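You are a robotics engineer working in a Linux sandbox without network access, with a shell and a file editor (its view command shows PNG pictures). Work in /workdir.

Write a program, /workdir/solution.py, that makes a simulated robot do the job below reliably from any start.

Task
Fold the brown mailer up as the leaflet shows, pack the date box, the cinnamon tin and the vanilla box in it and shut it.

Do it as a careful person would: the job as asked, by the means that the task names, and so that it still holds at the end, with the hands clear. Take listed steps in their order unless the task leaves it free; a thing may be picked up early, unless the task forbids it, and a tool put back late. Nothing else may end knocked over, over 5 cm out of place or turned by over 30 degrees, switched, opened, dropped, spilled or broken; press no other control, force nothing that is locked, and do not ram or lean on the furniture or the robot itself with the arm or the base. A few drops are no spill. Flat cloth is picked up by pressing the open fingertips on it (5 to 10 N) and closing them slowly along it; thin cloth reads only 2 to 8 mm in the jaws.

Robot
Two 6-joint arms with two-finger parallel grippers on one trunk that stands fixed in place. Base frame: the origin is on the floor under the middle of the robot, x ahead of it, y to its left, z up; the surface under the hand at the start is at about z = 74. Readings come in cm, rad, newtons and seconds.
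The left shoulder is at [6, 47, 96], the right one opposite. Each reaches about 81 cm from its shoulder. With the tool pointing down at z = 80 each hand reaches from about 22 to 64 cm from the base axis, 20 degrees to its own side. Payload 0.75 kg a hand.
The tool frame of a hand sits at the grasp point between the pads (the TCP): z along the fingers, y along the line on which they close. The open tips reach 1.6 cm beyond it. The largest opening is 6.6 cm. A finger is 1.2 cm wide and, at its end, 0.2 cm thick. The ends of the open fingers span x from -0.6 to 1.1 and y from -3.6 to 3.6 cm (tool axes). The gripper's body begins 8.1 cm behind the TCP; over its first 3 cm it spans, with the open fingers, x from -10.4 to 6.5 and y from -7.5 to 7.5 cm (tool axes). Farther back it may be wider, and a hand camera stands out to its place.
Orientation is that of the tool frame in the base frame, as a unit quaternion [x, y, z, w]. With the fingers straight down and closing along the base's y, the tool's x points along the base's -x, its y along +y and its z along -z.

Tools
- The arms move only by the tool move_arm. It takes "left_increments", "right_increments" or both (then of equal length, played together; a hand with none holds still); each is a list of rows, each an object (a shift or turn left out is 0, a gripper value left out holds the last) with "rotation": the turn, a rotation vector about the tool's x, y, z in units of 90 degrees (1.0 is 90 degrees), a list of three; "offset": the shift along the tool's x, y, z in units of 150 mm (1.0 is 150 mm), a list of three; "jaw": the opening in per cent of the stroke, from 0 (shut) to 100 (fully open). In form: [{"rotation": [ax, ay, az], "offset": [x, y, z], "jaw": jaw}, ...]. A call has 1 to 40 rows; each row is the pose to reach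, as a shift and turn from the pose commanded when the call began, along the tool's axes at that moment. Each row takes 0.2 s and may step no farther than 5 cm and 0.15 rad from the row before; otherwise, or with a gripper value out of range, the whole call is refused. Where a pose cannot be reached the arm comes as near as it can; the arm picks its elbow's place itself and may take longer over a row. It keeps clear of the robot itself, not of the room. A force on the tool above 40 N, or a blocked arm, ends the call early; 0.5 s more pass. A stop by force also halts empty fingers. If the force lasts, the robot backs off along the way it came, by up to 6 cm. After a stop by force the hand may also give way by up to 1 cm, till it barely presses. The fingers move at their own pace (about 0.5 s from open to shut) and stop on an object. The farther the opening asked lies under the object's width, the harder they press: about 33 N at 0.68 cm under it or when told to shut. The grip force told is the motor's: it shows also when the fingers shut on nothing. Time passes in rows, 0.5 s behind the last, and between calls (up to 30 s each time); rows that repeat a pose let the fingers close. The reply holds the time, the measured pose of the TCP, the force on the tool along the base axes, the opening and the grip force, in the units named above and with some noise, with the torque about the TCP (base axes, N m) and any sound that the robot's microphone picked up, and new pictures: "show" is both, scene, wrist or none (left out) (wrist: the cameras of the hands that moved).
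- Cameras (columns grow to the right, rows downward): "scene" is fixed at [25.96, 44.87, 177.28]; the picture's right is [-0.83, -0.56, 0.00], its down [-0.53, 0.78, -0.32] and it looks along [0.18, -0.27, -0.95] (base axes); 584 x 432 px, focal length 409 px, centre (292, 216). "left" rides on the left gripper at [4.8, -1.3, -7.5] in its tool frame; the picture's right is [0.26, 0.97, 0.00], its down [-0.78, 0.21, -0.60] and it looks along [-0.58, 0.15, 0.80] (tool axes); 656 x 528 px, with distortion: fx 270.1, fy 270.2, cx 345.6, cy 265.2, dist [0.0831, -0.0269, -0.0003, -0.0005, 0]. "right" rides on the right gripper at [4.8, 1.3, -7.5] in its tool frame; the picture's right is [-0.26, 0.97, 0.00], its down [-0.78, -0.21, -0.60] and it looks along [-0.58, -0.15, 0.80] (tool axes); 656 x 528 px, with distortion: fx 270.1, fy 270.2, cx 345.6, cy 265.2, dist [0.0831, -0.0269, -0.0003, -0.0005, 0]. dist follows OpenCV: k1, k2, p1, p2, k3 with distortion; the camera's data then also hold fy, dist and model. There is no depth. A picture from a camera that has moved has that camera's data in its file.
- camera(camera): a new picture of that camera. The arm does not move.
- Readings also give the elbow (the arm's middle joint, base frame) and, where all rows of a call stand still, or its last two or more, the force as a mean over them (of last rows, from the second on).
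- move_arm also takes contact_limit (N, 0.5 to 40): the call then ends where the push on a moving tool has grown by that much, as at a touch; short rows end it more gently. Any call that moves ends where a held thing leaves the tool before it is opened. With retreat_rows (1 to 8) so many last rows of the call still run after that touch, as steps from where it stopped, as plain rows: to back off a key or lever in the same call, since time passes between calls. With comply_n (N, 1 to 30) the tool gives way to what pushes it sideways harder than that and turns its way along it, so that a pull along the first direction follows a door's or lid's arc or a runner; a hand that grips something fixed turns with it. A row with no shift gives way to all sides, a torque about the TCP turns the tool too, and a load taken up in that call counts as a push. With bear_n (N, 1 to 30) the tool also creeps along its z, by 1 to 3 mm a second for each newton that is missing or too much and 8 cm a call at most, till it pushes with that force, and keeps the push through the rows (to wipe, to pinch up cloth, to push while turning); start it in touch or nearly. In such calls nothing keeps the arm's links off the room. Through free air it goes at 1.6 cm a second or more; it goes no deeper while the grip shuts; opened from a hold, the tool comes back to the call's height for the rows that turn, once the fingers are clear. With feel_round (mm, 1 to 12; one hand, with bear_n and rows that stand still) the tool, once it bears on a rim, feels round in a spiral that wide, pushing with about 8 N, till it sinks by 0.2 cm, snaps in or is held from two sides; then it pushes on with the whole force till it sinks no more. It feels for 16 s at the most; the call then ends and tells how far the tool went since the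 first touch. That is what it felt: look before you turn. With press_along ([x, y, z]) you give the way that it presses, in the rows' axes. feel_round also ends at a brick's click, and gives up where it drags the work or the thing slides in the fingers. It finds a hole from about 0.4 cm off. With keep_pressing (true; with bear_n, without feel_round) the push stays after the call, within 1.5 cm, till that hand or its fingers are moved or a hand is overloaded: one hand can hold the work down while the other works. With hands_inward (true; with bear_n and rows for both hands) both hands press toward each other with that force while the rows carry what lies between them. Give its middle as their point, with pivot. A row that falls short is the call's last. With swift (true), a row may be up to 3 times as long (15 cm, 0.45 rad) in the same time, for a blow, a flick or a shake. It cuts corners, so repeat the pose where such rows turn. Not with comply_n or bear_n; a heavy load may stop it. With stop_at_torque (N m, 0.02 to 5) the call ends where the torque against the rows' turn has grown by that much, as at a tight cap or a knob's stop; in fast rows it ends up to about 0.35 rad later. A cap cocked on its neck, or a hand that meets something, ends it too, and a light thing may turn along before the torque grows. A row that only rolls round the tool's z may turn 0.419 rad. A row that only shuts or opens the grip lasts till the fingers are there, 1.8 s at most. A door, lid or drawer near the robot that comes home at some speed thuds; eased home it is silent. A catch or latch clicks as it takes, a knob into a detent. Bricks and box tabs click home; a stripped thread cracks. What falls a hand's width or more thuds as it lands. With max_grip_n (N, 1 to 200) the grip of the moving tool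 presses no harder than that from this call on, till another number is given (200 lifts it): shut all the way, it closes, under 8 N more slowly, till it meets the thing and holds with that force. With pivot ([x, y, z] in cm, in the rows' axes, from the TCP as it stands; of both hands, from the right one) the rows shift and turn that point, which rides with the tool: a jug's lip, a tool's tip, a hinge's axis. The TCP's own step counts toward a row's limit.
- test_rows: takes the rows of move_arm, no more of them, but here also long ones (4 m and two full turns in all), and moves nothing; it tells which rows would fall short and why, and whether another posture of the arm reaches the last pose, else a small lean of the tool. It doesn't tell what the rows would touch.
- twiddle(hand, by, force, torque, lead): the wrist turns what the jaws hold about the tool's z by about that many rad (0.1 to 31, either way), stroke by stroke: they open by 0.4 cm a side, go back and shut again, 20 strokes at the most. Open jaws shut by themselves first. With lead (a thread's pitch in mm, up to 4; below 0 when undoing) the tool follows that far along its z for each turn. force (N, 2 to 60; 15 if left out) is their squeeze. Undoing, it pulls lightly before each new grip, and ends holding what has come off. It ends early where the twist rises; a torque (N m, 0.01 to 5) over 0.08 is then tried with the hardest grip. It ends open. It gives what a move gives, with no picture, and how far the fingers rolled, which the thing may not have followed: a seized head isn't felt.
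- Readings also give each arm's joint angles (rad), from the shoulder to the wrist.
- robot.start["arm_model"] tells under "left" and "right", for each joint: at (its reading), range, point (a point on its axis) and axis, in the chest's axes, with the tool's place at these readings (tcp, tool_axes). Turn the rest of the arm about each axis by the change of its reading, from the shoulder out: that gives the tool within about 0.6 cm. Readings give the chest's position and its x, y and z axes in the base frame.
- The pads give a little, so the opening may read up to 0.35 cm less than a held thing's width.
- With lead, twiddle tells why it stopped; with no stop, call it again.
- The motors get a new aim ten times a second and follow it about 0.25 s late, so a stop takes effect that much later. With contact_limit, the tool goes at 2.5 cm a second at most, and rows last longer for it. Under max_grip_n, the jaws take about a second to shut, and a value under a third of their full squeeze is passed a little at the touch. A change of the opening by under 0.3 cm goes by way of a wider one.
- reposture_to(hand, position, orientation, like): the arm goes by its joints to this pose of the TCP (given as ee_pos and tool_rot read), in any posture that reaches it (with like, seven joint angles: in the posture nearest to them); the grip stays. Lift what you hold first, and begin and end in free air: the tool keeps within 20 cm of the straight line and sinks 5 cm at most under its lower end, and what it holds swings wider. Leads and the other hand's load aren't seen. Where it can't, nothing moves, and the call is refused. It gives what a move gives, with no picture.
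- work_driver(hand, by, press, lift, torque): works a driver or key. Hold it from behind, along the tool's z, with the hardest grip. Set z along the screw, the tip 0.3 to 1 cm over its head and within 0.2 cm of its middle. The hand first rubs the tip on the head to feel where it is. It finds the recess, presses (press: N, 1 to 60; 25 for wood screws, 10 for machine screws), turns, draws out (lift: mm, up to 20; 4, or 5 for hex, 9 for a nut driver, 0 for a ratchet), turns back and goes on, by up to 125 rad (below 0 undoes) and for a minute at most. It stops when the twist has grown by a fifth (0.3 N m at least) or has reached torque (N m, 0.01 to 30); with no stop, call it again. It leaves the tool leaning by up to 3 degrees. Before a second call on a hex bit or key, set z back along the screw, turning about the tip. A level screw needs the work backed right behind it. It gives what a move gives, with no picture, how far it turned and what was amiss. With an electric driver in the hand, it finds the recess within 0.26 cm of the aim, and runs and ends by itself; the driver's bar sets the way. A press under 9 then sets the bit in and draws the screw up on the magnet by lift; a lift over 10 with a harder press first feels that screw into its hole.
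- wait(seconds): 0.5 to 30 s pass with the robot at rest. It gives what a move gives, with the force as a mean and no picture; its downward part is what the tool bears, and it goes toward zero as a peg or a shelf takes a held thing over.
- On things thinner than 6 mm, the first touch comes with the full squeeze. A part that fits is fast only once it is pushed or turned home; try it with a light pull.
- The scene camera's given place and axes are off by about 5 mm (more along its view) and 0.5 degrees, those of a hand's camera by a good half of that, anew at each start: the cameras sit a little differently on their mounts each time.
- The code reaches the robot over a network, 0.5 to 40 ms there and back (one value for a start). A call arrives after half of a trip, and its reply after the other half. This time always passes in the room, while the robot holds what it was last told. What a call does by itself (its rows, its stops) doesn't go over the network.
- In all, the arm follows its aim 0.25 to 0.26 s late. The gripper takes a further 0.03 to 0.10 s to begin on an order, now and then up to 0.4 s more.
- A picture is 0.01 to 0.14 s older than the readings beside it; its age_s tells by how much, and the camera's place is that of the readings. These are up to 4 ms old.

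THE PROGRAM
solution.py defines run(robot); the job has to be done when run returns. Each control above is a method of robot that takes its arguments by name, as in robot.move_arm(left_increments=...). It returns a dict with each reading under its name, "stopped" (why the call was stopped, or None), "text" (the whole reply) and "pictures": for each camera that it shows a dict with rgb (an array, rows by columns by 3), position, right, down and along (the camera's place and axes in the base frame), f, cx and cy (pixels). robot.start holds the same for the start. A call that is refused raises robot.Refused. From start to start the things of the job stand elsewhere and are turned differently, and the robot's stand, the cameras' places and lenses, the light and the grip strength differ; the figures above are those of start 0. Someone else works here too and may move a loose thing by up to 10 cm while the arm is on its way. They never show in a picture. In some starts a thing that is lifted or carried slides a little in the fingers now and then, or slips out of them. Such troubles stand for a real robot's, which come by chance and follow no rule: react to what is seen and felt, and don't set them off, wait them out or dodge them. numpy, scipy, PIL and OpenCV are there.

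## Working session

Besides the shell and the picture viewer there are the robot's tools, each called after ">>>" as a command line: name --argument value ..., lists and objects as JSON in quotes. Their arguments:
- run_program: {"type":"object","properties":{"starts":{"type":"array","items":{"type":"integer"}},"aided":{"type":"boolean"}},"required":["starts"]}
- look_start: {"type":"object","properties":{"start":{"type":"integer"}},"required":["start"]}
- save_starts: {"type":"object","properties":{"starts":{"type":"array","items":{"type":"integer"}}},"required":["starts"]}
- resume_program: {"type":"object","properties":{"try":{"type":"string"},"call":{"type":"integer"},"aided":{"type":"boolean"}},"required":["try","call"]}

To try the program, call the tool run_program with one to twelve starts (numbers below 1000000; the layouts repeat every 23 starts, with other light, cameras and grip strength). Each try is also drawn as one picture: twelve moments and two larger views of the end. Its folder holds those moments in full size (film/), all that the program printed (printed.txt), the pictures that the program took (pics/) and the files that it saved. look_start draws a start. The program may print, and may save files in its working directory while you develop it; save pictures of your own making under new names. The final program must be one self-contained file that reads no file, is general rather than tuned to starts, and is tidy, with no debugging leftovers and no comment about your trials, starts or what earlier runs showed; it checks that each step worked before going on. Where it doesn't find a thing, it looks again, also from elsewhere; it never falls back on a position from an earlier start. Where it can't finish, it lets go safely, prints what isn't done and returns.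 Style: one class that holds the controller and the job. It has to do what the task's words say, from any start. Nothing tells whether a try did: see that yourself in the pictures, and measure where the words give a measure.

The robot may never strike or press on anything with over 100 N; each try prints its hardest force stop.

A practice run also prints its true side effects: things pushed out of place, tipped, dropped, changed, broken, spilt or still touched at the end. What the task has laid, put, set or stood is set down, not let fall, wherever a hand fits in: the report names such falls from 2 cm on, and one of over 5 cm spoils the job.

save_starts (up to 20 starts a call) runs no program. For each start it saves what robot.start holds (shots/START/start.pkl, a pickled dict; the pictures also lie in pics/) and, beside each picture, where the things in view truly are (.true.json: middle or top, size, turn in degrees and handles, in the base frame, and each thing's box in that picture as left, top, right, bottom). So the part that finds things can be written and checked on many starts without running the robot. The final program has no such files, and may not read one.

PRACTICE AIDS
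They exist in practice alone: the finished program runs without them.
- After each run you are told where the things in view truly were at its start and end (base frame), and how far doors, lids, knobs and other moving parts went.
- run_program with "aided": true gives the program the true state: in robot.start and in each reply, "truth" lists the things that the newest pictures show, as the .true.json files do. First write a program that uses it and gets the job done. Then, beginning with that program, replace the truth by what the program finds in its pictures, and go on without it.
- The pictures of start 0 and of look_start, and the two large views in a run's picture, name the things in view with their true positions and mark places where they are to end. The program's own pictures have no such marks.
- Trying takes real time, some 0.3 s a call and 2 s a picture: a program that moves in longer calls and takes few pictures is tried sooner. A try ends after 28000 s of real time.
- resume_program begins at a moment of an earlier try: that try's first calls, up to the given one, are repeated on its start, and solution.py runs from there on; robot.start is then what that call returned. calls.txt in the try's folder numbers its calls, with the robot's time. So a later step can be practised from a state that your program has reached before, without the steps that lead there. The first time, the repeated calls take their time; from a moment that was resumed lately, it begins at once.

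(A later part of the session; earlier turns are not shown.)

```bash
cd /workdir; cat src/p7_job.py | head -520
```

```text
    # --------------------------------------------------------------------------- taking hold, letting go

    def begin(self, hand, plans, margin=0.8, things=None):
        """Goes to the start of the first plan that the arm can follow, and returns its further steps."""
        for plan in self.vetted(hand, plans, things, margin):
            self.move(hand, jaw=plan["steps"][0][1])
            self.travel(hand, plan["chain"][0])
            self.confirm()
            return plan["steps"][1:]
        raise RuntimeError(f"the {hand} hand cannot get to its work")

    def confirm(self):
        """Makes sure that a mailer which no hand holds still stands where it was seen."""
        if not self.held:
            seen = self.fit_mailer(self.look("scene"))["box"]
            require(apart(seen, self.box) < 1.1, "the mailer has been moved")

    def grip(self, hand, name):
        """Checks that a panel is between the shut fingers."""
        self.held[hand] = name
        require(self.reply[f"{hand}_width"] > 0.08, f"the {name} is not in the {hand} hand")

    def pinch(self, hand, name, plans, margin=0.8, things=None):
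        """Pinches a panel by the first plan that the arm can follow, and returns the plan's further steps."""
        steps = self.begin(hand, plans, margin, things)
        self.follow(hand, steps[:2], step=1.5)
        self.follow(hand, steps[2:3], hold=4)
        self.grip(hand, name)
        return steps[3:]

    def withdraw(self, hand):
        """Draws the fingers straight back, or up where the arm cannot go so far."""
        for back, rise in ((7, 0), (6, 2), (5, 0), (4, 4), (2, 6), (0, 6)):
            goal = shift(rise * UP) @ self.aimed(hand) @ shift((0, 0, -back))
            if self.leeway(self.track(hand, self.aim[hand], [goal], 1.5)[1:]) > -0.03:
                self.move(hand, goal, step=1.5)
                return

    def let_go(self, hand, opening=4):
        """Opens a pinch, draws the fingers off and takes the hand aside."""
        self.move(hand)
        self.move(hand, jaw=opening, hold=1)
        self.held.pop(hand, None)
        self.withdraw(hand)
        self.park(hand)

    def sites(self, station, folds, usable):
        """Places at a station or beside it where the mailer has room and is usable, the nearest first. Those where
        it may also slip a little come before the others."""
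        def fits(spot, room):
            with self.imagining(dict(folds, box=on_table(*spot[:2], np.radians(spot[2])))):
                return self.card_gap({}) > room and usable()

        for (room, slips), aside in itertools.product(((2.0, SLIPS), (1.3, SLIPS[:1])), ASIDE):
            x, y, heading = spot = np.add(station, aside)
            if all(fits(spot + slip, room) for slip in slips):
                yield on_table(x, y, np.radians(heading))

    def routes(self, station, folds={}, usable=lambda: True):
        """Clear ways for the mailer to slide to a station while creases go to these angles."""
        start, least = footing(self.box), min(self.card_gap({}) - 0.2, 1.0)
        for site in itertools.islice(self.sites(station, folds, usable), 12):
            way = footing(site) - start
            way[2] = (way[2] + np.pi) % (2 * np.pi) - np.pi
            for spin, bow in itertools.product((way[2], way[2] - np.sign(way[2]) * 2 * np.pi), BOWS):
                parts = np.linspace(0, 1, int(max(np.linalg.norm(way[:2]) / 3, abs(spin) / 0.15, 7 * bool(folds))) + 2)[1:]
                states = [{"box": on_table(*start + part * np.r_[way[:2], spin] + abs(np.sin(np.pi * part)) ** 0.6 * np.r_[bow, 0]),
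                           **{name: np.interp(part, (0, 1), (self.folds[name], angle)) for name, angle in folds.items()}}
                          for part in parts]
                if abs(spin) < 4 and all(self.card_gap(state) > least for state in states):
                    yield states

    def carry(self, hand, station, **terms):
        """Slides the mailer to a station by the panel that a hand holds."""
        name = self.held[hand]
        plans = ({"steps": self.holding_steps(hand, name, states), "from": self.aim[hand], "avoid": [],
                  "touch": [name, "floor", "lid", "flap"]} for states in self.routes(station, **terms))
        plan = next(self.vetted(hand, plans, margin=0.3), None)
        require(plan, "the mailer has no clear way")
        self.follow(hand, plan["steps"], step=1.5, hold=1)
        self.grip(hand, name)
        self.stands[station] = self.box

    def stands_at(self, station, within=2.0):
        return station in self.stands and apart(self.box, self.stands[station]) < within

    def fetch(self, station, plan_work):
        """Drags the mailer toward a station until there is a plan for some work on it, and returns that plan."""
        for _ in range(4):
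            work = plan_work()
            if work:
                return work
            routes = itertools.islice(self.routes(station, usable=plan_work), 3)
            plan = next(self.vetted("left", (plan for states in routes for plan in self.drag_plans(states))), None)
            require(plan, "the mailer cannot be dragged")
            self.touch_down("left", plan, 10)
            down = self.push["left"]
            self.follow("left", [(frame, jaw, dict(state, push=down)) for frame, jaw, state in plan["steps"][3:]], step=0.8, hold=2)
            self.lift_off("left")
            self.park("left")
            self.observe()
        raise RuntimeError("the mailer is out of reach")

    def hold_front(self, hand):
        """Pinches the front wall and holds it upright, with the mailer pressed on the table."""
        spots, headings = ([(-4, -11), (0, -11)], (60, 50, 70)) if hand == "right" else ([(0, -11), (3, -11)], (90, 110, 70))
        if hand not in self.held:
            self.pinch(hand, "front", self.pinch_plans("front", spots, headings))
        self.follow(hand, self.holding_steps(hand, "front", [{"front": 90.5, "push": -13 * UP}]), step=0.5, hold=1)
        self.observe()

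    def bring_to(self, station, within=2.0):
        """Has the left hand take a mailer with a finished side to a station, unless it stands there."""
        if not self.stands_at(station, within):
            if "right" in self.locked:
                self.hold_front("left")
            else:
                self.pinch("left", "left outer", self.wall_plans("left"), -0.5)
            if "right" in self.held:
                self.let_go("right")
            self.carry("left", station)
            self.let_go("left")
            self.observe(*(name for name in ("front", "back", "right front ear", "right back ear") if not self.fixed(name)))

    # ------------------------------------------------------------------------- the back and front walls

    def creasing_states(self):
        """The states through which the back wall is raised and creased, if the mailer has a clear way."""
        with self.imagining({EAR: 45}):
            route = next(self.routes(CREASING, {"back": 90, EAR: 0}), None)
        return route and route + [dict(route[-1], **self.creased(angle)) for angle in (120, 150, CREASE)]

    def plan_lifting(self):
        """Plans for holding the blank down and for ploughing its ear up, if all that follows is within reach."""
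        states = self.creasing_states()
        scooping = states and self.scoop_plan(states)
        return scooping and (self.plan_ear(scooping) if self.lies_flat("back") else (None, None))

    def scoop_ear(self):
        """Gets the left back ear off the table and between the left fingers."""
        holding, plough = self.fetch(LIFTING if self.lies_flat("back") else ROCKING, self.plan_lifting)
        if holding:
            self.touch_down("right", holding, 26)
            self.held["right"] = "floor"
            self.observe()
            for _ in range(3):
                if self.folds[EAR] < RAISED_EAR:
                    self.folds[EAR] = max(self.folds[EAR], self.plough("left", plough, 18))
                    self.note("left", "ploughed %.0f" % self.folds[EAR])
            self.observe()
        steps = self.begin("left", self.ear_plans(self.creasing_states() or ()), 0.5, self.clutter)
        self.follow("left", steps[:1], step=1.5)
        self.follow("left", steps[1:4], step=0.8)
        self.follow("left", steps[4:], step=0.7, hold=2)
        if holding:
            self.lift_off("right")
            del self.held["right"]
            self.park("right")
        if self.reply["left_width"] < 0.08:
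            self.folds[EAR] = 0
        self.grip("left", EAR)

    def ear_pinch(self, spot, headings):
        """A plan for pinching the left ear of a back wall that stands."""
        return self.feasible("left", self.pinch_plans(EAR, [spot], headings, rolls=[-90]), 0.3)

    def crease_back(self):
        """Folds the back wall nearly on to the floor, so that it springs back to upright."""
        if self.folds["back"] < 55:
            self.scoop_ear()
        else:
            self.pinch("left", EAR, [self.fetch(ROCKING, lambda: self.ear_pinch((-12.1, 11.1), (-33, -40)))], 0.3)
        self.carry("left", CREASING, folds={"back": 90, EAR: min(self.folds[EAR] + 12, 0)})
        self.observe("back", aloft=True)
        flat = on_table(*footing(self.box))
        states = [dict(self.creased(angle), box=flat) for angle in (*range(90, 151, 10), 158, 164, 170, CREASE)]
        for state in states:
            force = np.interp(state["back"], (90, CREASE), (5, 15))
            state["push"] = force * (self.panel("back", state)[:3, 2] if state["back"] > 125 else -UP)
            state[EAR] = np.interp(state["back"], (100, 150), (self.folds[EAR], -55))
        steps = self.holding_steps("left", EAR, states)
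        self.follow("left", steps[:1], step=0.8)
        ramp = self.begin("right", self.ramp_plans())
        self.move("right", ramp[0][0], step=1.5, hold=1)
        self.follow("left", steps[1:8], step=0.8)
        for step in steps[8:]:
            if self.felt("left")[2] < 27:
                self.follow("left", [step], step=0.8, hold=1)
        self.bear("left", 33)
        self.note("left", "creased %.0f" % self.folds["back"])
        self.robot.wait(seconds=14)
        self.follow("left", [(frame, jaw, dict(state, push=-3 * UP)) for frame, jaw, state in steps[7::-1]], step=1, hold=1)
        self.withdraw("right")
        self.park("right")
        self.grip("left", EAR)
        self.folds["right back ear"] = -40
        self.observe("back", aloft=True)
        self.carry("left", ROCKING, folds={EAR: -7}, usable=self.plan_rocking)
        self.let_go("left")
        self.folds[EAR] = -14
        self.observe("back", EAR, "right back ear", "left wing")
        require(self.folds["back"] > 78, "the back wall is not up")

    def plan_rocking(self):
        """A plan for pinching the ear clear of the wing, if the right hand could get at the front wall once the
        mailer is rocked back by it. The mailer swings round a little as it rises."""
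        swung = self.box @ turn(UP, 7, (-12, 6.15, 0))
        with self.imagining({"box": rocked(swung, 44), "back": 74, "right back ear": -15}):
            fit = self.card_gap({}) > 0 and self.feasible("right", self.front_plans(), 0.6)
        return fit and self.ear_pinch((-12.2, 10.3), (-25, -20, -30))

    def rock_back(self):
        """Takes the mailer by its ear, in a grip that keeps clear of the wing, and rocks it back so that its front
        rises. The ear is turned in first, or it would catch behind the side flap."""
        if self.folds["back"] < 60:
            self.crease_back()
        self.pinch("left", EAR, [self.fetch(ROCKING, self.plan_rocking)], 0.3)
        self.follow("left", self.holding_steps("left", EAR, [{EAR: 9}]), step=0.5, hold=1)
        self.observe(aloft=True)
        flat = on_table(*footing(self.box))
        states = [{"box": rocked(flat, angle), EAR: np.interp(angle, (0, 55), (9, 33))} for angle in range(11, 67, 11)]
        self.follow("left", self.holding_steps("left", EAR, states), step=1.5, hold=1)
        self.assume({"box": rocked(self.box, -19), "back": self.folds["back"] - 19, "right back ear": -15})
        self.observe("back", aloft=True)
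        require(self.box[2, 1] < -0.45, "the mailer's front does not rise")

    def settling(self, front):
        """The states through which a mailer that is rocked back comes to lie flat, with its front wall at an angle."""
        flat = on_table(*place(self.box, (0, 6.15, 0))[:2], footing(self.box)[2]) @ shift((0, -6.15, 0))
        boxes = between(self.box, flat, 99, max(np.arccos(min(self.box[2, 2], 1)), 0.01) / 5.99) + [flat] * 5
        return [{"front": angle, "box": box} for angle, box in zip(np.linspace(self.folds["front"], front, 7)[1:], boxes)]

    def front_plans(self):
        """Ways to pinch the front wall by its right end, and to stand it up on a mailer that lies flat."""
        return self.pinch_plans("front", [(8.2, -10.9)], (135, 125, 145), self.settling(91), STROKE)

    def raise_front(self):
        """Has the right hand stand the front wall up and hold it."""
        if self.folds["front"] < 30 or abs(self.folds[EAR]) < 30 and not self.feasible("right", self.front_plans(), 0.4):
            self.rock_back()
        else:
            self.fetch(ROCKING, lambda: self.feasible("right", self.front_plans(), 0.4))
        steps = self.pinch("right", "front", self.front_plans(), 0.4, self.clutter)
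        if "left" in self.held:
            self.let_go("left")
            self.folds[EAR] = 5
        self.follow("right", steps, step=1.5, hold=1)
        self.observe("back", EAR, "right back ear")

    # ------------------------------------------------------------------------------------ the side walls

    def fold_ear(self, side, wall):
        """Creases an ear so far that it springs back to a right angle."""
        ear = f"{side} {wall} ear"
        steps = self.begin("left", self.ear_push_plans(side, wall), -1.0)
        self.follow("left", steps, step=1.2, hold=1)
        self.robot.wait(seconds=12)
        self.follow("left", [(frame, jaw, {ear: state[ear]}) for frame, jaw, state in steps[-2:3:-1]], step=1.5)
        self.withdraw("left")
        self.park("left")
        self.folds[ear] = 90
        self.observe(ear, f"{side} wing")
        require(self.folds[ear] > 75, f"the {ear} is not in")

    def raise_flap(self, side):
        """Has the right hand lift the mailer, slips a left finger under a side's flap and creases it upward."""
        outer, resting, holding = f"{side} outer", dict(self.folds, box=self.box), self.aimed("right")
        self.move("right", shift(3.5 * UP) @ holding, step=1, hold=1)
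        self.assume({"box": rocked(self.box, 11), "front": self.folds["front"] - 8})
        self.observe(aloft=True)
        steps = self.begin("left", self.flap_plans(side), 0)
        self.follow("left", steps[:1], step=1.5)
        self.follow("left", steps[1:4], step=0.8, hold=1)
        self.move("right", holding, push=-15 * UP, step=1, hold=1)
        self.assume(resting)
        steps = next(self.vetted("left", self.flap_plans(side), margin=-1))["steps"]
        self.follow("left", steps[5:], step=1, hold=1)
        self.robot.wait(seconds=6)
        self.follow("left", steps[-2:5:-1], step=1.5)
        self.withdraw("left")
        self.park("left")
        self.folds[outer] = 42
        self.observe(outer)
        require(self.folds[outer] > 25, f"the {side} flap is not raised")

    def heard(self, sound):
        return sum(line.count(sound) for line in self.reply["text"].splitlines() if line.startswith("heard"))

    def roll_side(self, side):
        """Rolls a side's inner wall over the ears and works its tabs into their slots."""
        creases = [f"{side} {name}" for name in ("outer", "top", "inner")]
        if self.folds[creases[1]] + self.folds[creases[2]] < 155:
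            steps = self.begin("left", self.roll_plans(side), -0.5)
            self.follow("left", steps[:6], step=1.2)
            self.follow("left", steps[6:13], step=0.8, hold=1)
        else:
            self.follow("left", self.begin("left", self.wall_plans(side), -0.5)[:1])
        straddling = functools.partial(self.straddling, side, self.aimed("left"))
        self.drive({"left": [(straddling(3.4, 3), np.zeros(3), 3), (straddling(3.5, 2), np.zeros(3), 2)]}, 0.45)
        clicks = self.heard("click")
        self.move("left", straddling(3.6, 1.5), jaw=0, step=0.4, hold=3)
        for lean, jaw in ((4, 0), (-6, 0), (-12, 0), (-17, 0), (-12, 2.2), (-2, 1.7), (-2, 0), (-14, 0)):
            clicks += self.heard("click")
            if clicks < 2:
                self.move("left", straddling(3.6, 0.9, lean), jaw=jaw, step=0.4, hold=2)
            else:
                break
        self.move("left", straddling(3.6, 0.8), jaw=0, step=0.4, hold=1)
        self.note("left", f"rolled: clicks {clicks}")
        self.assume(dict(zip(creases, (90, 80, 100))))
        self.let_go("left")
        self.observe(*creases)
        require(self.folds[creases[0]] > 80 and self.folds[creases[1]] + self.folds[creases[2]] > 165, f"the {side} wall is not locked")
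        self.assume({**dict(zip(creases, (90, 80, 100))), f"{side} front ear": 90, f"{side} back ear": 90})
        self.locked.append(side)
        self.assume({wall: 90 for wall in ("front", "back") if self.fixed(wall)})

    def right_back(self):
        """Pushes the back wall upright, so that its ear lies level and the inner wall can come down over it."""
        self.follow("left", self.begin("left", self.righting_plans(), 0), step=0.8, hold=1)
        self.robot.wait(seconds=5)
        self.follow("left", [(self.aimed("left"), 0, {"back": 88})])
        self.withdraw("left")
        self.park("left")
        self.observe("back")
        require(self.folds["back"] > 80, "the back wall is not upright")

    def can_lock(self, side):
        """Whether the left hand can get at all that is left to do on a side, where the mailer stands."""
        with self.imagining({}):
            for wall in ("back", "front"):
                ear = f"{side} {wall} ear"
                if self.folds[ear] < 75 and not self.feasible("left", self.ear_push_plans(side, wall), -0.7):
                    return False
                self.assume({ear: 90})
            if self.folds[f"{side} outer"] < 25:
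                with self.imagining({"box": rocked(self.box, 11), "front": 82}):
                    if not self.feasible("left", self.flap_plans(side), 0.3):
                        return False
                self.assume({f"{side} outer": 42})
            return (self.feasible("left", self.roll_plans(side), -0.5)
                    and (side == "right" or self.feasible("left", self.righting_plans(), 0.2)))

    def lock_side(self, side):
        """Makes a side wall, while the right hand holds the front wall upright."""
        if side == "right":
            self.bring_to(SECOND_SIDE)
        elif "right" not in self.held:
            self.raise_front()
        self.hold_front("right")
        station = FIRST_SIDE if side == "left" else SECOND_SIDE
        if not (self.stands_at(station) and self.can_lock(side)):
            self.carry("right", station, usable=lambda: self.can_lock(side))
            self.hold_front("right")
        for wall in ("back", "front"):
            if self.folds[f"{side} {wall} ear"] < 75:
                self.fold_ear(side, wall)
        if self.folds[f"{side} outer"] < 25:
            self.raise_flap(side)
        if side == "left" and self.folds["back"] < 84:
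            self.right_back()
        self.roll_side(side)

    # -------------------------------------------------------------------------------------- the wings

    def fold_wing(self, side):
        """Creases a wing so far that it springs back to a right angle, while the other hand holds the mailer."""
        hand, wing, inward, toward = OTHER[side], f"{side} wing", 90 + 90 * SIDE[side], -SIDE[side]
        self.bring_to(SECOND_SIDE)
        self.hold_front(side)
        self.observe(wing)
        states = [{wing: angle, "lid": lid} for angle, lid in zip(np.linspace(self.folds[wing], 148, 9),
                                                                 (0, 10, 14, 14, 14, 12, 8, 4, 0))]
        facings = [((inward - 10 * toward, 65, roll), (inward + 30 * toward, 65, roll)) for roll in (0, 180, 90, -90)]
        steps = self.begin(hand, self.push_plans(wing, (14.3 * SIDE[side], 20.7), states, facings, 3.0), 0.5)
        self.follow(hand, steps, step=1.2, hold=1)
        self.robot.wait(seconds=12)
        self.follow(hand, [(frame, jaw, {wing: state[wing]}) for frame, jaw, state in steps[-2:3:-1]], step=1.5)
        self.withdraw(hand)
        self.park(hand)
        self.assume({wing: 90, "lid": 0})
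        self.observe(wing)
        require(self.folds[wing] > 78, f"the {wing} is not folded in")
        if side == "right":
            self.let_go(side)
            self.observe()

    # ------------------------------------------------------------------------------------------ packing

    def take(self, name):
        """Takes a good from where it lies, and lifts it."""
        self.find_goods()
        require(name in self.goods, f"the {name} is not to be seen")
        spot, others = self.goods[name], self.arm_points("left", self.aim["left"], STROKE)
        plan = next(self.vetted("right", self.taking_plans(name), np.vstack(others), 0.1), None)
        require(plan, f"the {name} is out of reach")
        self.move("right", jaw=plan["steps"][0][1])
        self.travel("right", plan["chain"][0])
        seen = self.fit_good(name, spot, (0.6, 0.6, 0, 0, 0, 0.08))
        require(seen is not None, f"the {name} has been moved")
        error = seen @ np.linalg.inv(spot)
        self.note("right", f"take {name} seen {(np.linalg.inv(spot) @ seen)[:2, 3]}")
        require(np.abs(place(error, place(spot, good_points(name))) - place(spot, good_points(name))).max() < 1.5, f"the {name} has been moved")
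        high, low, taking = (error @ frame for frame in plan["path"])
        self.move("right", low)
        self.move("right", taking, step=0.8, hold=1)
        self.move("right", jaw=0, hold=4)
        self.load = {"name": name, "in hand": plan["in hand"], "from": plan["chain"][0], "back": taking}
        self.note("right", "gripped")
        require(abs(self.reply["right_width"] - GOODS[name][1] + 0.1) < 0.4, f"the {name} is not in the hand")
        self.move("right", low, high, step=1.8, hold=1)

    def put_back(self):
        """Sets the good that the right hand holds down where it was taken."""
        if self.reply["right_width"] > 1:
            if self.here("right")[2, 3] > self.load["back"][2, 3] + 1 or np.linalg.norm((self.here("right") - self.load["back"])[:2, 3]) > 2:
                self.move("right", shift(max(TABLE + 13 - self.here("right")[2, 3], 0) * UP) @ self.aimed("right"), step=1.5)
                self.travel("right", self.load["from"])
            self.move("right", shift(0.2 * UP) @ self.load["back"], step=1.2, hold=1)
            self.move("right", jaw=STROKE, hold=2)
        self.load = None

    def pack(self, name):
        """Takes a good and sets it down in the mailer."""
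        self.bring_to(PACKING)
        self.take(name)
        steps = self.begin_setting(name)
        self.move("right", steps[1][0], step=1.8, hold=1)
        seen = self.fit_good(name, self.here("right") @ self.load["in hand"], (0.6, 0.1, 0.2, 0, 0.08, 0.02))
        require(seen is not None and self.reply["right_width"] > 1, f"the {name} has left the hand")
        slid = (np.linalg.inv(self.here("right") @ self.load["in hand"]) @ seen)[0, 3]
        self.note("right", f"slid {slid:.2f}")
        if abs(slid) > 0.3:
            self.load["in hand"] = self.load["in hand"] @ shift((slid, 0, 0))
            steps = self.begin_setting(name, self.aim["right"])
        self.move("right", steps[1][0], steps[2][0], step=1.2, hold=1)
        self.move("right", steps[3][0], step=0.4, hold=1)
        self.note("right", "down")
        spot = self.here("right") @ self.load["in hand"]
        require(spot[2, 3] < (steps[3][0] @ self.load["in hand"])[2, 3] + 1.2, f"the {name} does not go in")
        self.move("right", jaw=steps[3][1], hold=2)
        self.load = None
        self.follow("right", steps[2:0:-1], step=1.5, hold=1)
        self.check_packed(name, spot)
        self.follow("right", steps[:1])
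        self.park("right")
        self.observe()

    def begin_setting(self, name, start=None):
        plans = self.setting_plans(name, self.load["in hand"])
        if start is None:
            plan = next(self.vetted("right", plans, margin=0.1), None)
            require(plan, f"the {name} cannot be set down")
            self.travel("right", plan["chain"][0])
        else:
            plan = next(self.vetted("right", (dict(plan, steps=plan["steps"], **{"from": self.track("right", start, [plan["steps"][0][0]])[-1]}) for plan in plans), margin=-0.2), None)
            require(plan, f"the {name} has slid too far")
        return plan["steps"]

    def check_packed(self, name, spot):
        """Looks from above whether a good lies in the mailer, about where it was let go."""
        level = shift((CARD + sum(GOODS[other][2] for other in self.packed)) * UP) @ on_table(*footing(spot))
        seen = self.fit_good(name, level, (1, 1, 0, 0, 0, 0.15))
        require(seen is not None, f"the {name} is not in the mailer")
        self.note("right", f"packed at {footing(np.linalg.inv(self.box) @ seen)}")
        self.packed.append(name)

    # ------------------------------------------------------------------------------------------ the lid

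    def crease_flap(self):
        """Bends the tuck flap over, so far that it springs back half of the way and stays springy."""
        states = [{"flap": angle, "lid": 0.1 * angle} for angle in np.linspace(self.folds["flap"], 86, 11)[1:]]
        steps = self.pinch("left", "flap", self.pinch_plans("flap", [(-6.4, 29.8)], (-35, -25, -15), states, 4.0), 0.2)
        self.follow("left", steps, step=1.2, hold=1)
        self.robot.wait(seconds=10)
        self.follow("left", steps[-2:4:-1], step=1.5)
        self.let_go("left", 3)
        self.assume({"flap": 48, "lid": 0})
        self.observe_lid()
        require(self.folds["flap"] > 30, "the tuck flap is not creased")

    def tuck_flap(self):
        """The right hand guides the flap in behind the front wall while the left one pushes the lid down.
        Returns the left hand's further steps."""
        if self.folds["flap"] < 35 and self.folds["lid"] < 20:
            self.crease_flap()
        pushing, tucking = list(self.lid_plans(self.closing_states()[4:])), list(self.tuck_plans())
        lid = self.begin("left", pushing, 0.3)
        self.move("left", lid[0][0], step=1.0)
        flap = self.begin("right", tucking, 0.1)
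        self.follow("right", flap[:2], step=1.0, hold=1)
        self.follow("right", flap[2:6], step=0.8, hold=1)
        self.follow("left", lid[1:2], step=0.8, hold=1)
        self.follow_all({"left": lid[2:11], "right": flap[6:]}, step=0.6, hold=1)
        self.note("left", "tucked")
        self.note("right", "tucked")
        require(np.linalg.norm(self.felt("left")) < 16, "the tuck flap has met the front wall")
        self.withdraw("right")
        require(not self.flap_sticks_out(), "the tuck flap is not behind the front wall")
        return lid[11:]

    def shut_lid(self):
        """Tucks the flap in, unless it is in, and presses the lid home."""
        if self.folds["lid"] < 12:
            self.bring_to(PACKING, 4)
        if self.folds["lid"] > 68 and self.folds["flap"] > 85:
            steps = self.begin("left", self.lid_plans([{"lid": angle} for angle in (self.folds["lid"], 90)]), 0.3)
        else:
            steps = self.tuck_flap()
        self.follow("left", steps, step=0.6, hold=1)
        self.move("left", push=-10 * UP, hold=2)
        self.robot.wait(seconds=8)
        self.move("left")
        self.withdraw("left")
        for hand in HANDS:
            self.park(hand)
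        self.observe_lid()
        require(self.folds["lid"] > 85, "the lid is not shut")
```

```bash
cd /workdir; sed -n 521,600p src/p7_job.py; cat src/p6_work.py
```

```text
    # ------------------------------------------------------------------------------------------ the job

    def stages(self):
        """The parts of the job in their order, each with what it is to bring about."""
        return [("the blank found", self.calibrate), ("the back wall up", self.crease_back),
                *((f"the {side} wall locked", functools.partial(self.lock_side, side)) for side in HANDS),
                *((f"the {side} wing folded", functools.partial(self.fold_wing, side)) for side in HANDS[::-1]),
                *((f"the {name} packed", functools.partial(self.pack, name)) for name in GOODS),
                ("the lid shut", self.shut_lid)]

    def release(self, keep_front=False):
        """Sets down what is carried and takes the hands aside; the right one may keep its hold on the front wall."""
        self.held = {hand: name for hand, name in self.held.items() if 0.08 < self.reply[f"{hand}_width"] < 1.5}
        if self.load:
            self.put_back()
        for hand in HANDS if "right" in self.held else HANDS[::-1]:
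            if list(self.held) == [hand] and self.box[2, 2] < 0.995:
                states = self.settling(91 if self.held[hand] == "front" else self.folds["front"])
                with contextlib.suppress(RuntimeError):
                    self.follow(hand, self.holding_steps(hand, self.held[hand], states), step=1.5, hold=1)
            if not (keep_front and hand == "right" and self.held.get(hand) == "front"):
                self.held.pop(hand, None)
                width = self.reply[f"{hand}_width"]
                with contextlib.suppress(RuntimeError):
                    self.move(hand, jaw=np.clip(width + 1.5, 3, STROKE) if width > 0.08 else 0, hold=1)
                    self.withdraw(hand)
                self.park(hand)

    def recover(self):
        """Gets ready for another attempt, and looks how things stand. Flat creases are hard to measure, so they count
        as unchanged unless they have clearly moved."""
        self.release(keep_front=True)
        if len(self.clutter):
            flat = {name: angle for name, angle in self.folds.items() if abs(angle) < 12}
            hidden = [f"{side} {wall} ear" for side in HANDS for wall in ("back", "front") if self.folds[f"{side} outer"] > 60]
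            self.observe(*(name for name in PANELS if name in self.worked and name not in hidden and not self.fixed(name)))
            self.assume({name: angle for name, angle in flat.items() if abs(self.folds[name]) < 20})
            if "flap" in self.worked:
                self.observe_lid()
            if not self.held:
                self.find_goods()

    def job(self, done=0):
        stages = self.stages()
        for number, (goal, stage) in list(enumerate(stages))[done:]:
            for attempt in range(ATTEMPTS):
                try:
                    if attempt:
                        self.recover()
                    stage()
                    break
                except (RuntimeError, self.robot.Refused) as trouble:
                    self.report(goal, trouble)
            else:
                with contextlib.suppress(RuntimeError, self.robot.Refused):
                    self.release()
                print("Not done:", ", ".join(goal for goal, _ in stages[number:]))
                return
            self.reached(number)
        print("The mailer is folded, packed and shut.")

    # ------------------------------------------------------------------------------ pinching and pushing

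    def pinch_plans(self, name, spots, headings, then=(), opening=5.0, rolls=(90, -90)):
        """Ways to take a panel that stands free between the fingers, and then to take it through states."""
        for heading, spot, roll in itertools.product(headings, spots, rolls):
            pinch = self.pinch_pose(spot, heading, roll)
            there = self.panel(name) @ pinch
            steps = [(there @ shift((0, 0, -back)), opening, {}) for back in (7, 3.5, 0)]
            yield {"steps": steps + self.held_steps(name, pinch, [{}, *then]), "touch": self.neighbours(name)}

    def neighbours(self, name):
        """A panel and those that go on from it in its plane."""
        return [name] + [other for other, (parent, *_) in PANELS.items() if parent == name and abs(self.folds[other]) < 30
                         or other == PANELS[name][0] and abs(self.folds[name]) < 30]

    def holding_steps(self, hand, name, states):
        """The steps that take the panel which a hand holds through states."""
        return self.held_steps(name, np.linalg.inv(self.panel(name)) @ self.aimed(hand), states)

    def against(self, name, state, frame, jaw, face=-1):
        """The tool's pose, shifted till the fingers just touch a panel's outer face (or, with 1, its inner one)."""
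        panel, half = self.panel(name, state), FINE_FINGER[0] + (0, jaw / 2, 0)
        points = place(np.linalg.inv(panel) @ frame, np.vstack([half, half * (1, -1, 1)]))
        gap = (face * (points[over_panel(name, points), 2] - CARD / 2)).min(initial=9) - CARD / 2
        return shift(-face * gap * panel[:3, 2]) @ frame

    def push_plans(self, name, spots, states, facings, force, off=1.5, also=(), jaw=0):
        """Ways to take a panel through states with the fingertips on its outer face, on one spot or on one for each
        state. Facings are the tool's heading, tilt and roll in the mailer's frame, evenly spread over the states."""
        states = [dict(state, push=force * (k > 0) * self.panel(name, state)[:3, 2]) for k, state in enumerate(states)]
        spots = np.broadcast_to(spots, (len(states), 2))
        for course in facings:
            course = [np.interp(np.linspace(0, 1, len(states)), np.linspace(0, 1, len(part)), part) for part in zip(*course)]
            frames = [pose((self.box @ tool((0, 0, 0), *facing))[:3, :3], place(self.panel(name, state), (*spot, 0)))
                      for state, spot, *facing in zip(states, spots, *course)]
            steps = [(self.against(name, state, frame @ shift(-TIP), jaw), jaw, state) for frame, state in zip(frames, states)]
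            near = shift(-off * self.panel(name, states[0])[:3, 2]) @ steps[0][0]
            yield {"steps": [(near @ shift((0, 0, -5)), jaw, {}), (near, jaw, {})] + steps, "touch": [name, *also]}

    def ear_push_plans(self, side, wall):
        """Ways to push an ear in, well past a right angle."""
        ear, sign = f"{side} {wall} ear", 1 if wall == "back" else -1
        inward, toward = 90 + 90 * SIDE[side], -SIDE[side] * sign
        last, tilt, rolls = (30, 50, (180, 90)) if sign > 0 else (15, 35, (90, -90))
        facings = [((inward - toward * first, tilt, roll), (inward + toward * last, tilt, roll))
                   for roll in rolls for first in (10, -3)]
        states = [{ear: angle} for angle in np.linspace(self.folds[ear], 149, 9)]
        return self.push_plans(ear, (14.6 * SIDE[side], 10.2 * sign), states, facings, 2.0)

    def righting_plans(self):
        """Ways to push the back wall upright by the root of the left wing."""
        states = [{"back": angle} for angle in np.linspace(self.folds["back"], 94, 5)]
        facings = [[facing] for facing in itertools.product((-40, -25), (50, 35), (180, 90))]
        return self.push_plans("left wing", (-10.8, 18.5), states, facings, 1.0, also=["lid"])

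    def roll_plans(self, side):
        """Ways to stand a side's outer wall up, to roll its inner wall over and to squeeze the two together."""
        sign, (outer, top, inner) = SIDE[side], (f"{side} {name}" for name in ("outer", "top", "inner"))
        rolled = (self.folds[top] + self.folds[inner]) / 2
        states = [{outer: angle} for angle in np.linspace(self.folds[outer], 90, 5)]
        states += [{outer: 90, top: angle, inner: angle} for angle in (*np.linspace(rolled, 70, 8)[1:], 80, 90)]
        touch = [outer, top, inner, f"{side} front ear", f"{side} back ear"]
        for skew in (12, 16, 9):
            steps = []
            for k, state in enumerate(states):
                wall = self.panel(outer, state)
                spot = place(self.panel(inner, state), (22.8 * sign, ROLL_AT, 0))
                across = place(np.linalg.inv(wall), spot)[2]
                roll_angle = state.get(top, rolled)
                jaw = min(STROKE * min(k / 4 + (rolled > 15), 1), across + np.interp(roll_angle, (45, 55, 80), (9, 1.5, 0)))
                facing = wall @ self.pinch_pose((0, 0), 90 + sign * (90 - skew), -90)
                lead = TIP + (0, np.sign(facing[:3, 1] @ wall[:3, 2]) * jaw / 2, 0)
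                frame = pose(facing[:3, :3], spot) @ shift(-lead)
                if roll_angle < 30:
                    frame = self.against(inner, state, frame, jaw)
                steps.append((frame, jaw, dict(state, push=2.5 * (roll_angle < 70) * self.panel(inner, state)[:3, 2])))
            near = shift(-1.5 * self.panel(inner)[:3, 2]) @ steps[0][0]
            yield {"steps": [(frame, steps[0][1], {}) for frame in (near @ shift((0, 0, -5)), near)] + steps,
                   "touch": touch, "avoid": [name for name in PANELS if name not in touch + self.moved_by(["lid"])],
                   "later": [self.straddling(side, steps[-1][0], 3.6, 0.9, lean) for lean in (4, -17)]}

    def straddling(self, side, upright, height, gap, lean=0):
        """The tool's pose, leaning from an upright one, with a side wall between fingers that are this far apart."""
        sign, foot = SIDE[side], place(self.box, (10.47 * SIDE[side], ROLL_AT, height))
        inward = -sign * np.sign(upright[:3, 1] @ self.box[:3, 0])
        return turn(self.box[:3, 1], sign * lean, foot) @ pose(upright[:3, :3], foot) @ shift((0, inward * gap / 2, 0) - TIP)

    def flap_plans(self, side):
        """Ways to scoop up a side's flap and to raise it."""
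        sign, outer, inner = SIDE[side], f"{side} outer", f"{side} inner"
        for angle, entry, roll in itertools.product((45, 55), (0, 15, -15), (90, -90)):
            pinch = self.pinch_pose((22.5 * sign, -2.5), 90 + 90 * sign + entry, roll)
            under = shift((STROKE - CARD) / 2 * UP) @ pinch
            steps = self.scoop_steps(inner, pinch, 3.0, {outer: angle})[:3]
            tip = TIP - (0, np.sign(steps[0][0][2, 1]) * STROKE / 2, 0)
            for raised in np.arange(5, 86, 10):
                frame = self.panel(inner, {outer: max(raised, angle)}) @ under
                spot = place(self.panel(inner, {outer: raised}), (sign * np.interp(raised, (0, angle), (24.3, 22.5)), -2.5, 0))
                steps.append((pose(frame[:3, :3], spot) @ shift(-tip), STROKE, {outer: raised}))
            yield {"steps": steps, "touch": [outer, f"{side} top", inner]}

    @staticmethod
    def creased(angle):
        """The back wall folded forward, with its ears bent out of the side walls' way."""
        ears = np.interp(angle, (100, 150), (0, -55))
        return {"back": angle, "left back ear": ears, "right back ear": ears}

    def ramp_plans(self):
        """Ways to hold the right fingers where the right back ear comes down on them and is bent back."""
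        ear, last = "right back ear", self.creased(CREASE)
        for tilt, heading, roll in itertools.product((60, 55, 64), (180, 165, 195), (180, 0)):
            facing = self.box @ tool((0, 0, 0), heading, tilt, roll)
            frame = pose(facing[:3, :3], place(self.panel(ear, last), (13.3, 10.4, CARD))) @ shift(-TIP)
            frame = self.against(ear, last, frame, 0, 1)
            steps = [(frame, 0, self.creased(angle)) for angle in np.linspace(90, CREASE, 12)]
            yield {"steps": [(frame @ shift((0, 0, -6)), 0, {})] + steps, "touch": [ear, "right outer"]}

    def wall_plans(self, side):
        """Ways to take a side's double wall between the fingers, from above."""
        for roll, tilt in itertools.product((180, 0) if side == "right" else (180,), (0, 8, -8, 16)):
            grip = self.box @ tool((9.98 * SIDE[side], -1, 3.6), 90, tilt, roll)
            yield {"steps": [(grip @ shift((0, 0, -back)), jaw, {}) for back, jaw in ((8.5, 4), (4.5, 4), (0, 4), (0, 0))],
                   "touch": [f"{side} {name}" for name in SIDE_PANELS if name != "wing"]}

    def berths(self, name):
        """Where a good's foot may be set down in the mailer. The hand fits in only with its fingers closing along
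        the mailer, so the wide goods lie across; the long one lies along on top, and is leaned to get it there."""
        length, width, _ = GOODS[name]
        height = CARD + sum(GOODS[other][2] for other in self.packed)
        if length < 11:
            spots = [shift((0, 0.3 + part * (11.2 - length), height)) @ turn(UP, 90) for part in (0, -0.2, -0.45, 0.2)]
        else:
            spots = [shift((u, v, height)) @ turn((1, 0, 0), 20, (0, -width / 2, 0)) for u in (0, 0.5, -0.5) for v in (0, -0.5, 0.5)]
        return [self.box @ spot @ turn(UP, flip) for spot in spots for flip in (0, 180)]

    def setting_plans(self, name, in_hand):
        """Ways to set a good down in the mailer, given its pose in the tool's frame."""
        for berth in self.berths(name):
            setting = berth @ np.linalg.inv(in_hand)
            over = shift((TABLE + 10 - berth[2, 3]) * UP) @ setting
            way = shift(-7 * self.box[:3, 1]) @ over, over, shift(UP) @ setting, setting
            yield {"steps": [(frame, GOODS[name][1] + 0.6, {}) for frame in way]}

    def taking_plans(self, name):
        """Ways to take a good from where it lies, in a grip with which it can be set down in the mailer."""
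        length, width, _ = GOODS[name]
        for tilt, ahead in ((25, 0.9), (25, 0), (30, 0.9), (20, 0)) if length < 11 else ((0, 0), (12, 0), (24, 0)):
            grip = tool((ahead, 0, 0.55), 0, tilt, 180)
            if next(self.vetted("right", self.setting_plans(name, np.linalg.inv(grip)), margin=0.1), None):
                for flip in (0, 180):
                    taking = self.goods[name] @ turn(UP, flip) @ grip
                    yield {"steps": [(shift(rise * UP) @ taking, min(width + 2.4, STROKE), {}) for rise in (8.5, 2.5, 0)],
                           "in hand": np.linalg.inv(grip)}

    def closing_states(self):
        """The flap is bent in first; then the lid comes down, with the flap well behind the front wall."""
        lids = (*np.linspace(min(self.folds["lid"] + 7, 47), 50, 7), 55, 60, 66, 74, 82, 90)
        flaps = np.interp(lids, (7, 50, 58, 66, 74, 90), (106, 120, 120, 112, 106, 90))
        bending = np.linspace((self.folds["lid"], self.folds["flap"]), (lids[0], flaps[0]), 5)[:-1]
        return [{"lid": lid, "flap": flap} for lid, flap in (*bending, *zip(lids, flaps))]

    def lid_plans(self, states):
        """Ways to push the lid down through states."""
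        first = 70 - 0.5 * max(states[0]["lid"] - 7, 0)
        facings = [((heading, first, roll), (heading, 20, roll)) for heading in (-90, -80, -100) for roll in (180, 0)]
        return self.push_plans("lid", (0, 22.5), states, facings, 2.0, 2.5, also=["flap"], jaw=5)

    def tuck_plans(self):
        """Ways to bend the flap down with a level finger laid over its edge, to keep it bent with the fingertip and to
        guide it down behind the front wall."""
        states = self.closing_states()[:14]
        slopes = np.radians([min(state["lid"] + state["flap"], 100) for state in states])
        spots = np.c_[np.zeros(14), 32.2 - 2.1 * np.sin(slopes) + 0.8 * np.cos(slopes) - np.r_[np.zeros(12), 0.5, 1.1]]
        tilts = np.interp([state["lid"] for state in states], (7, 36), (88, 72))
        for heading, roll, less in itertools.product((85, 70), (0, 180), (0, 8)):
            facings = np.c_[np.full(14, heading), tilts - less, np.full(14, roll)]
            yield from self.push_plans("flap", spots, states, [facings], 2.0)
```

```bash
cd /workdir; cat src/p0_head.py
```

```text
"""Folds a roll-end mailer from its flat blank, packs three goods in it and shuts it.

Lengths are in cm and poses are 4 x 4 matrices. The mailer's frame lies on the table under the middle of
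its floor: u runs to its right, v toward its lid.
"""
import contextlib
import functools
import itertools
import re

import cv2
import numpy as np
from scipy.ndimage import map_coordinates
from scipy.optimize import least_squares
from scipy.spatial import ConvexHull, cKDTree
from scipy.spatial.distance import cdist
from scipy.spatial.transform import Rotation

HANDS = ("left", "right")
SIDE = {"left": -1, "right": 1}
OTHER = {"left": "right", "right": "left"}
TABLE = 74.0
STAND_FRONT, STAND_BOTTOM, STAND_TOP = 17.7, 77.1, 83.5
UP = np.array([0.0, 0.0, 1.0])

# The arm: links, joint ranges, stiffness (N m per rad) and friction (rad); sag and further friction
# grow with the lever (cm) that the hand's weight has on a joint.
UPPER_ARM, FOREARM, HAND_LENGTH = np.array([5.956, 0.0, 30.0]), 30.0, 19.97
LOW = np.array([-3.0, -1.77, 0.35, -3.0, -1.79, -3.0])
HIGH = np.array([3.0, 1.19, 3.05, 3.0, 2.15, 3.0])
STIFFNESS = np.array([70.0, 240.0, 240.0, 60.0, 110.0, 50.0])
FRICTION = np.radians([0.22, 0.12, 0.26, 0.15, 0.08, 0.25])
SAG_PER_LEVER, FRICTION_PER_LEVER = np.radians(0.021), np.radians(0.008)
STROKE = 6.6
CREASE, ROLL_AT = 176, -1.5
EAR, RAISED_EAR = "left back ear", 8
ATTEMPTS = 6
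TIP = np.array([0.4, 0.0, 1.6])

# The outline of the open fingers' ends as the left hand's camera sees it, in the plane of the tips.
FINGER_OUTLINES = ([(-1.37, -3.78), (-0.12, -3.33), (0.92, -3.33), (0.59, -4.28)],
                   [(0.59, 4.53), (0.89, 3.28), (-0.12, 3.28), (-1.44, 4.16)])

# The goods in the order of stacking, with their sizes.
GOODS = {"date box": (10.5, 5.0, 1.7), "cinnamon tin": (8.0, 4.5, 1.6), "vanilla box": (15.0, 3.0, 1.6)}
BOARD, BASKET = 1.6, 6.5

# Where the mailer stands (x, y, heading) for each part of the work.
LIFTING, CREASING, ROCKING = (35, 25, -68), (41, 26.5, -109), (35.5, 23, -100)
FIRST_SIDE, SECOND_SIDE, PACKING = (38.5, 23, -96), (35, 18, 64), (33, 11, -5)
PRESS_SPOTS = {"right outer": (14, 0), "left outer": (-14, 0), "right inner": (21, 0), "left inner": (-21, 0),
               "floor": (0, -2), "front": (0, -9), "lid": (0, 20)}
ASIDE = sorted(itertools.product((0, 2, -2, 4), (0, 1, -1.5, 2, 3, -3, 4, -4.5, 5, 6, 7.5), (0, -6, 6)),
               key=lambda aside: np.linalg.norm(aside * np.array([1.5, 1, 0.4])))
SLIPS = ((0, 0, 0), (0.7, 1.2, -4), (0.3, 1.2, 4))
BOWS = ((0, 0), (3, 0), (0, 4), (5, 5), (-4, 4), (0, 9), (8, 0), (6, 10))

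# The blank: the right half of its outline, and its panels as parent, crease point, outward way and shape.
CARD = 0.3
HALF_OUTLINE = [(1.3, -13.45), (10, -13.45), (10.1, -13.3), (13.4, -13.15), (15.75, -11.7), (15.75, -6.65),
                (15.5, -6.45), (15.5, -6.15), (17.63, -6.15), (17.63, -5.85), (25.5, -5.55), (25.5, 5.55),
                (17.63, 5.85), (17.63, 6.15), (15.5, 6.15), (15.5, 6.45), (15.75, 6.65), (15.75, 11.7),
                (13.4, 13.15), (10, 13.35), (9.3, 13.6), (10.5, 13.9), (12, 14.8), (14, 16.7), (15.65, 18.9),
                (15.65, 22.5), (9.3, 24.8), (9.3, 25.39), (8.8, 25.39), (8.8, 30.4), (8.3, 31.65), (7, 32.2),
                (0, 32.2)]
PANELS = {
    "floor": (None, (0, 0), (1, 0), [(-10.32, -6.15), (10.32, -6.15), (10.32, 6.15), (-10.32, 6.15)]),
    "front": ("floor", (0, -6.15), (0, -1), [(-10, -13.45), (10, -13.45), (10, -6.15), (-10, -6.15)]),
    "back": ("floor", (0, 6.15), (0, 1), [(-10, 6.15), (10, 6.15), (10, 13.48), (-10, 13.48)]),
    "lid": ("back", (0, 13.48), (0, 1), [(-9.3, 13.48), (9.3, 13.48), (9.3, 25.39), (-9.3, 25.39)]),
    "flap": ("lid", (0, 25.39), (0, 1), [(-8.8, 25.39), (8.8, 25.39), (8.8, 30.4), (8.3, 31.65), (7, 32.2),
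                                         (-7, 32.2), (-8.3, 31.65), (-8.8, 30.4)]),
}
SIDE_PANELS = {
    "front ear": ("front", 10.0, [(10, -13.3), (13.4, -13.15), (15.75, -11.7), (15.75, -6.5), (10, -6.45)]),
    "back ear": ("back", 10.0, [(10, 6.45), (15.75, 6.5), (15.75, 11.7), (13.4, 13.15), (10, 13.3)]),
    "outer": ("floor", 10.32, [(10.32, -6.15), (17.63, -6.15), (17.63, 6.15), (10.32, 6.15)]),
    "top": ("outer", 17.63, [(17.63, -5.85), (18.31, -5.85), (18.31, 5.85), (17.63, 5.85)]),
    "inner": ("top", 18.31, [(18.31, -5.85), (25.5, -5.55), (25.5, 5.55), (18.31, 5.85)]),
    "wing": ("lid", 9.17, [(9.17, 13.6), (10.5, 13.9), (12, 14.8), (14, 16.7), (15.65, 18.9), (15.65, 22.5),
                           (9.17, 24.8)]),
}
PANELS.update({
    f"{side} {name}": (f"{side} {parent}" if parent in SIDE_PANELS else parent, (sign * crease, 0), (sign, 0),
                       [(sign * u, v) for u, v in shape[::sign]])
    for side, sign in SIDE.items() for name, (parent, crease, shape) in SIDE_PANELS.items()})


def require(condition, otherwise):
    if not condition:
        raise RuntimeError(otherwise)


def unit(vector):
    vector = np.asarray(vector, float)
    return vector / np.linalg.norm(vector, axis=-1, keepdims=True)


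def pose(rotation=np.eye(3), position=(0, 0, 0)):
    matrix = np.eye(4)
    matrix[:3, :3], matrix[:3, 3] = rotation, position
    return matrix


def turn(axis, degrees, point=(0, 0, 0)):
    """The turn about an axis through a point."""
    rotation = cv2.Rodrigues(unit(axis) * np.radians(degrees))[0]
    return pose(rotation, point - rotation @ point)


def shift(vector):
    return pose(position=vector)


def nudge(six):
    """The pose given by three shifts and a rotation vector."""
    return pose(cv2.Rodrigues(np.array(six[3:], float))[0], six[:3])


def on_table(x, y, yaw):
    return nudge(np.array([x, y, TABLE, 0, 0, yaw]))


def footing(frame):
    """The x, y and heading (rad) of a pose."""
    return np.array([*frame[:2, 3], np.arctan2(frame[1, 0], frame[0, 0])])


def place(frame, points):
    return np.asarray(points, float) @ frame[:3, :3].T + frame[:3, 3]


def rocked(box, angle):
    """The mailer's pose when it is rocked back about its back crease."""
    return box @ turn((1, 0, 0), -angle, (0, 6.15, 0))


def tool(point, heading, tilt, roll=0.0, tip=TIP):
    """The tool pose with `tip` at `point`: the fingers point `tilt` degrees from straight down toward
    `heading`; without roll they close level, and the camera is on the side that the hand leans to."""
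    frame = turn(UP, heading) @ turn((0, 1, 0), 180 - tilt) @ turn(UP, roll)
    return shift(point) @ frame @ shift(-np.asarray(tip))


def between(start, end, step=2.5, angle=0.1):
    """Evenly spaced poses after `start` up to `end`."""
    spin = Rotation.from_matrix(start[:3, :3].T @ end[:3, :3]).as_rotvec()
    way = end[:3, 3] - start[:3, 3]
    count = int(max(np.linalg.norm(way) / step, np.linalg.norm(spin) / angle)) + 1
    return [pose(start[:3, :3] @ Rotation.from_rotvec(spin * part).as_matrix(), start[:3, 3] + way * part)
            for part in np.arange(1, count + 1) / count]


def about_z(angle):
    cos, sin = np.cos(angle), np.sin(angle)
    return np.array([[cos, -sin, 0], [sin, cos, 0], [0, 0, 1]])


def about_y(angle):
    cos, sin = np.cos(angle), np.sin(angle)
    return np.array([[cos, 0, sin], [0, 1, 0], [-sin, 0, cos]])


def along_edges(corners, step, shortest=1.0):
    """Points along a counter-clockwise line of corners, with the outward normals there."""
    points, normals = [], []
    for a, b in zip(np.array(corners[:-1], float), np.array(corners[1:], float)):
        length = np.linalg.norm(b - a)
        if length >= shortest:
            count = max(round(length / step), 1)
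            points += [a + (b - a) * (k + 1) / (count + 1) for k in range(count)]
            normals += [np.array([b[1] - a[1], a[0] - b[0]]) / length] * count
    return np.c_[points, np.zeros(len(points))], np.c_[normals, np.zeros(len(points))]


@functools.lru_cache(4096)
def hinge(crease, way, degrees):
    return turn((way[1], -way[0], 0), degrees, (*crease, CARD / 2))


def crease_range(name):
    """The angles between which a crease may come to stand."""
    return (-60, 135) if name.endswith(("ear", "wing")) else (-9, 115)


def panel_frames(folds):
    """Where each panel of the flat blank goes when the creases stand at these angles (degrees)."""
    frames = {None: np.eye(4)}
    for name, (parent, crease, way, _) in PANELS.items():
        frames[name] = frames[parent] @ hinge(crease, way, folds.get(name, 0.0))
    return frames


def scatter(shape, step=1.3):
    """Points on the rim and all over the face of a flat panel."""
    rim = along_edges(shape + shape[:1], step, 0.1)[0][:, :2]
    grid = np.mgrid[-27:27:step, -15:33:step].reshape(2, -1).T
    face = [point for point in grid if cv2.pointPolygonTest(np.float32(shape), tuple(point), False) > 0]
    points = np.vstack([shape, rim, *face])
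    return np.c_[points, np.full(len(points), CARD / 2)]


PANEL_CORNERS = {name: np.c_[panel[3], np.full(len(panel[3]), CARD / 2)] for name, panel in PANELS.items()}
PANEL_POINTS = {name: scatter(panel[3]) for name, panel in PANELS.items()}
PANEL_RIMS = {name: ConvexHull(panel[3]).equations for name, panel in PANELS.items()}


def apart(first, second):
    """How far the floor's corners lie apart between two poses of the mailer."""
    return np.linalg.norm(place(first - second, PANEL_CORNERS["floor"]), axis=1).max()


def over_panel(name, points, margin=0.0):
    """Which points of the blank's drawing lie over a panel."""
    return (points[..., :2] @ PANEL_RIMS[name][:, :2].T + PANEL_RIMS[name][:, 2]).max(-1) < margin


def solid(near, far, slices=4):
    """A tapered box between two rectangles (z, x from, x to, y from, y to): points in it, and its planes."""
    points = np.array([(x, y, z) for z, x0, x1, y0, y1 in np.linspace(near, far, slices)
                       for x in np.linspace(x0, x1, 3) for y in np.linspace(y0, y1, 3)])
    return points, np.unique(ConvexHull(points).equations.round(6), axis=0)


# One half of the hand in the tool's frame: a finger (from its pad), the rail, two cameras and the motor.
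FINGER, FINE_FINGER = (solid((1.6, -0.12, 0.92, 0, 0.15), (-8.1, -2.2, 2.6, 0, 4.2), slices) for slices in (4, 50))
PALM = [solid((-8.1, -2, 2, -1, 7.5), (-10.5, -2, 2, -1, 7.5)),
        solid((-7, 3.5, 6.5, -1, 3), (-10, 1, 6.5, -1, 3)),
        solid((-9, -10.4, -4.5, -1, 2.5), (-14.5, -10.4, -1, -1, 2.5)),
        solid((-10.5, -3.3, 3.3, -1, 3.3), (-23, -3.5, 3.5, -1, 3.5))]
ARM_RADIUS, BODY_RADIUS = 4.5, 11.5
NOTHING = np.zeros((0, 4))


def balls(points, radius=0.0):
    return np.c_[points, np.full(len(points), radius)]


def good_points(name):
    """Points on a good's foot and top."""
    return np.mgrid[-0.5:0.5:7j, -0.5:0.5:3j, 0:2].reshape(3, -1).T * GOODS[name]


def project(view, points):
    """Pixels of points in a view: a picture with its camera's pose under "pose"."""
    local = (np.asarray(points, float) - view["pose"][:3, 3]) @ view["pose"][:3, :3]
    x, y = np.moveaxis(local[..., :2] / np.maximum(local[..., 2:], 1e-3), -1, 0)
    k1, k2 = view.get("dist", (0, 0))[:2]
    square = np.minimum(x * x + y * y, 3.0)
    scale = 1 + k1 * square + k2 * square ** 2
    return np.stack([view["f"] * x * scale + view["cx"], view.get("fy", view["f"]) * y * scale + view["cy"]], -1)


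def sample(image, pixels, order=1):
    return map_coordinates(image, [pixels[..., 1], pixels[..., 0]], order=order, output=np.float32)
```

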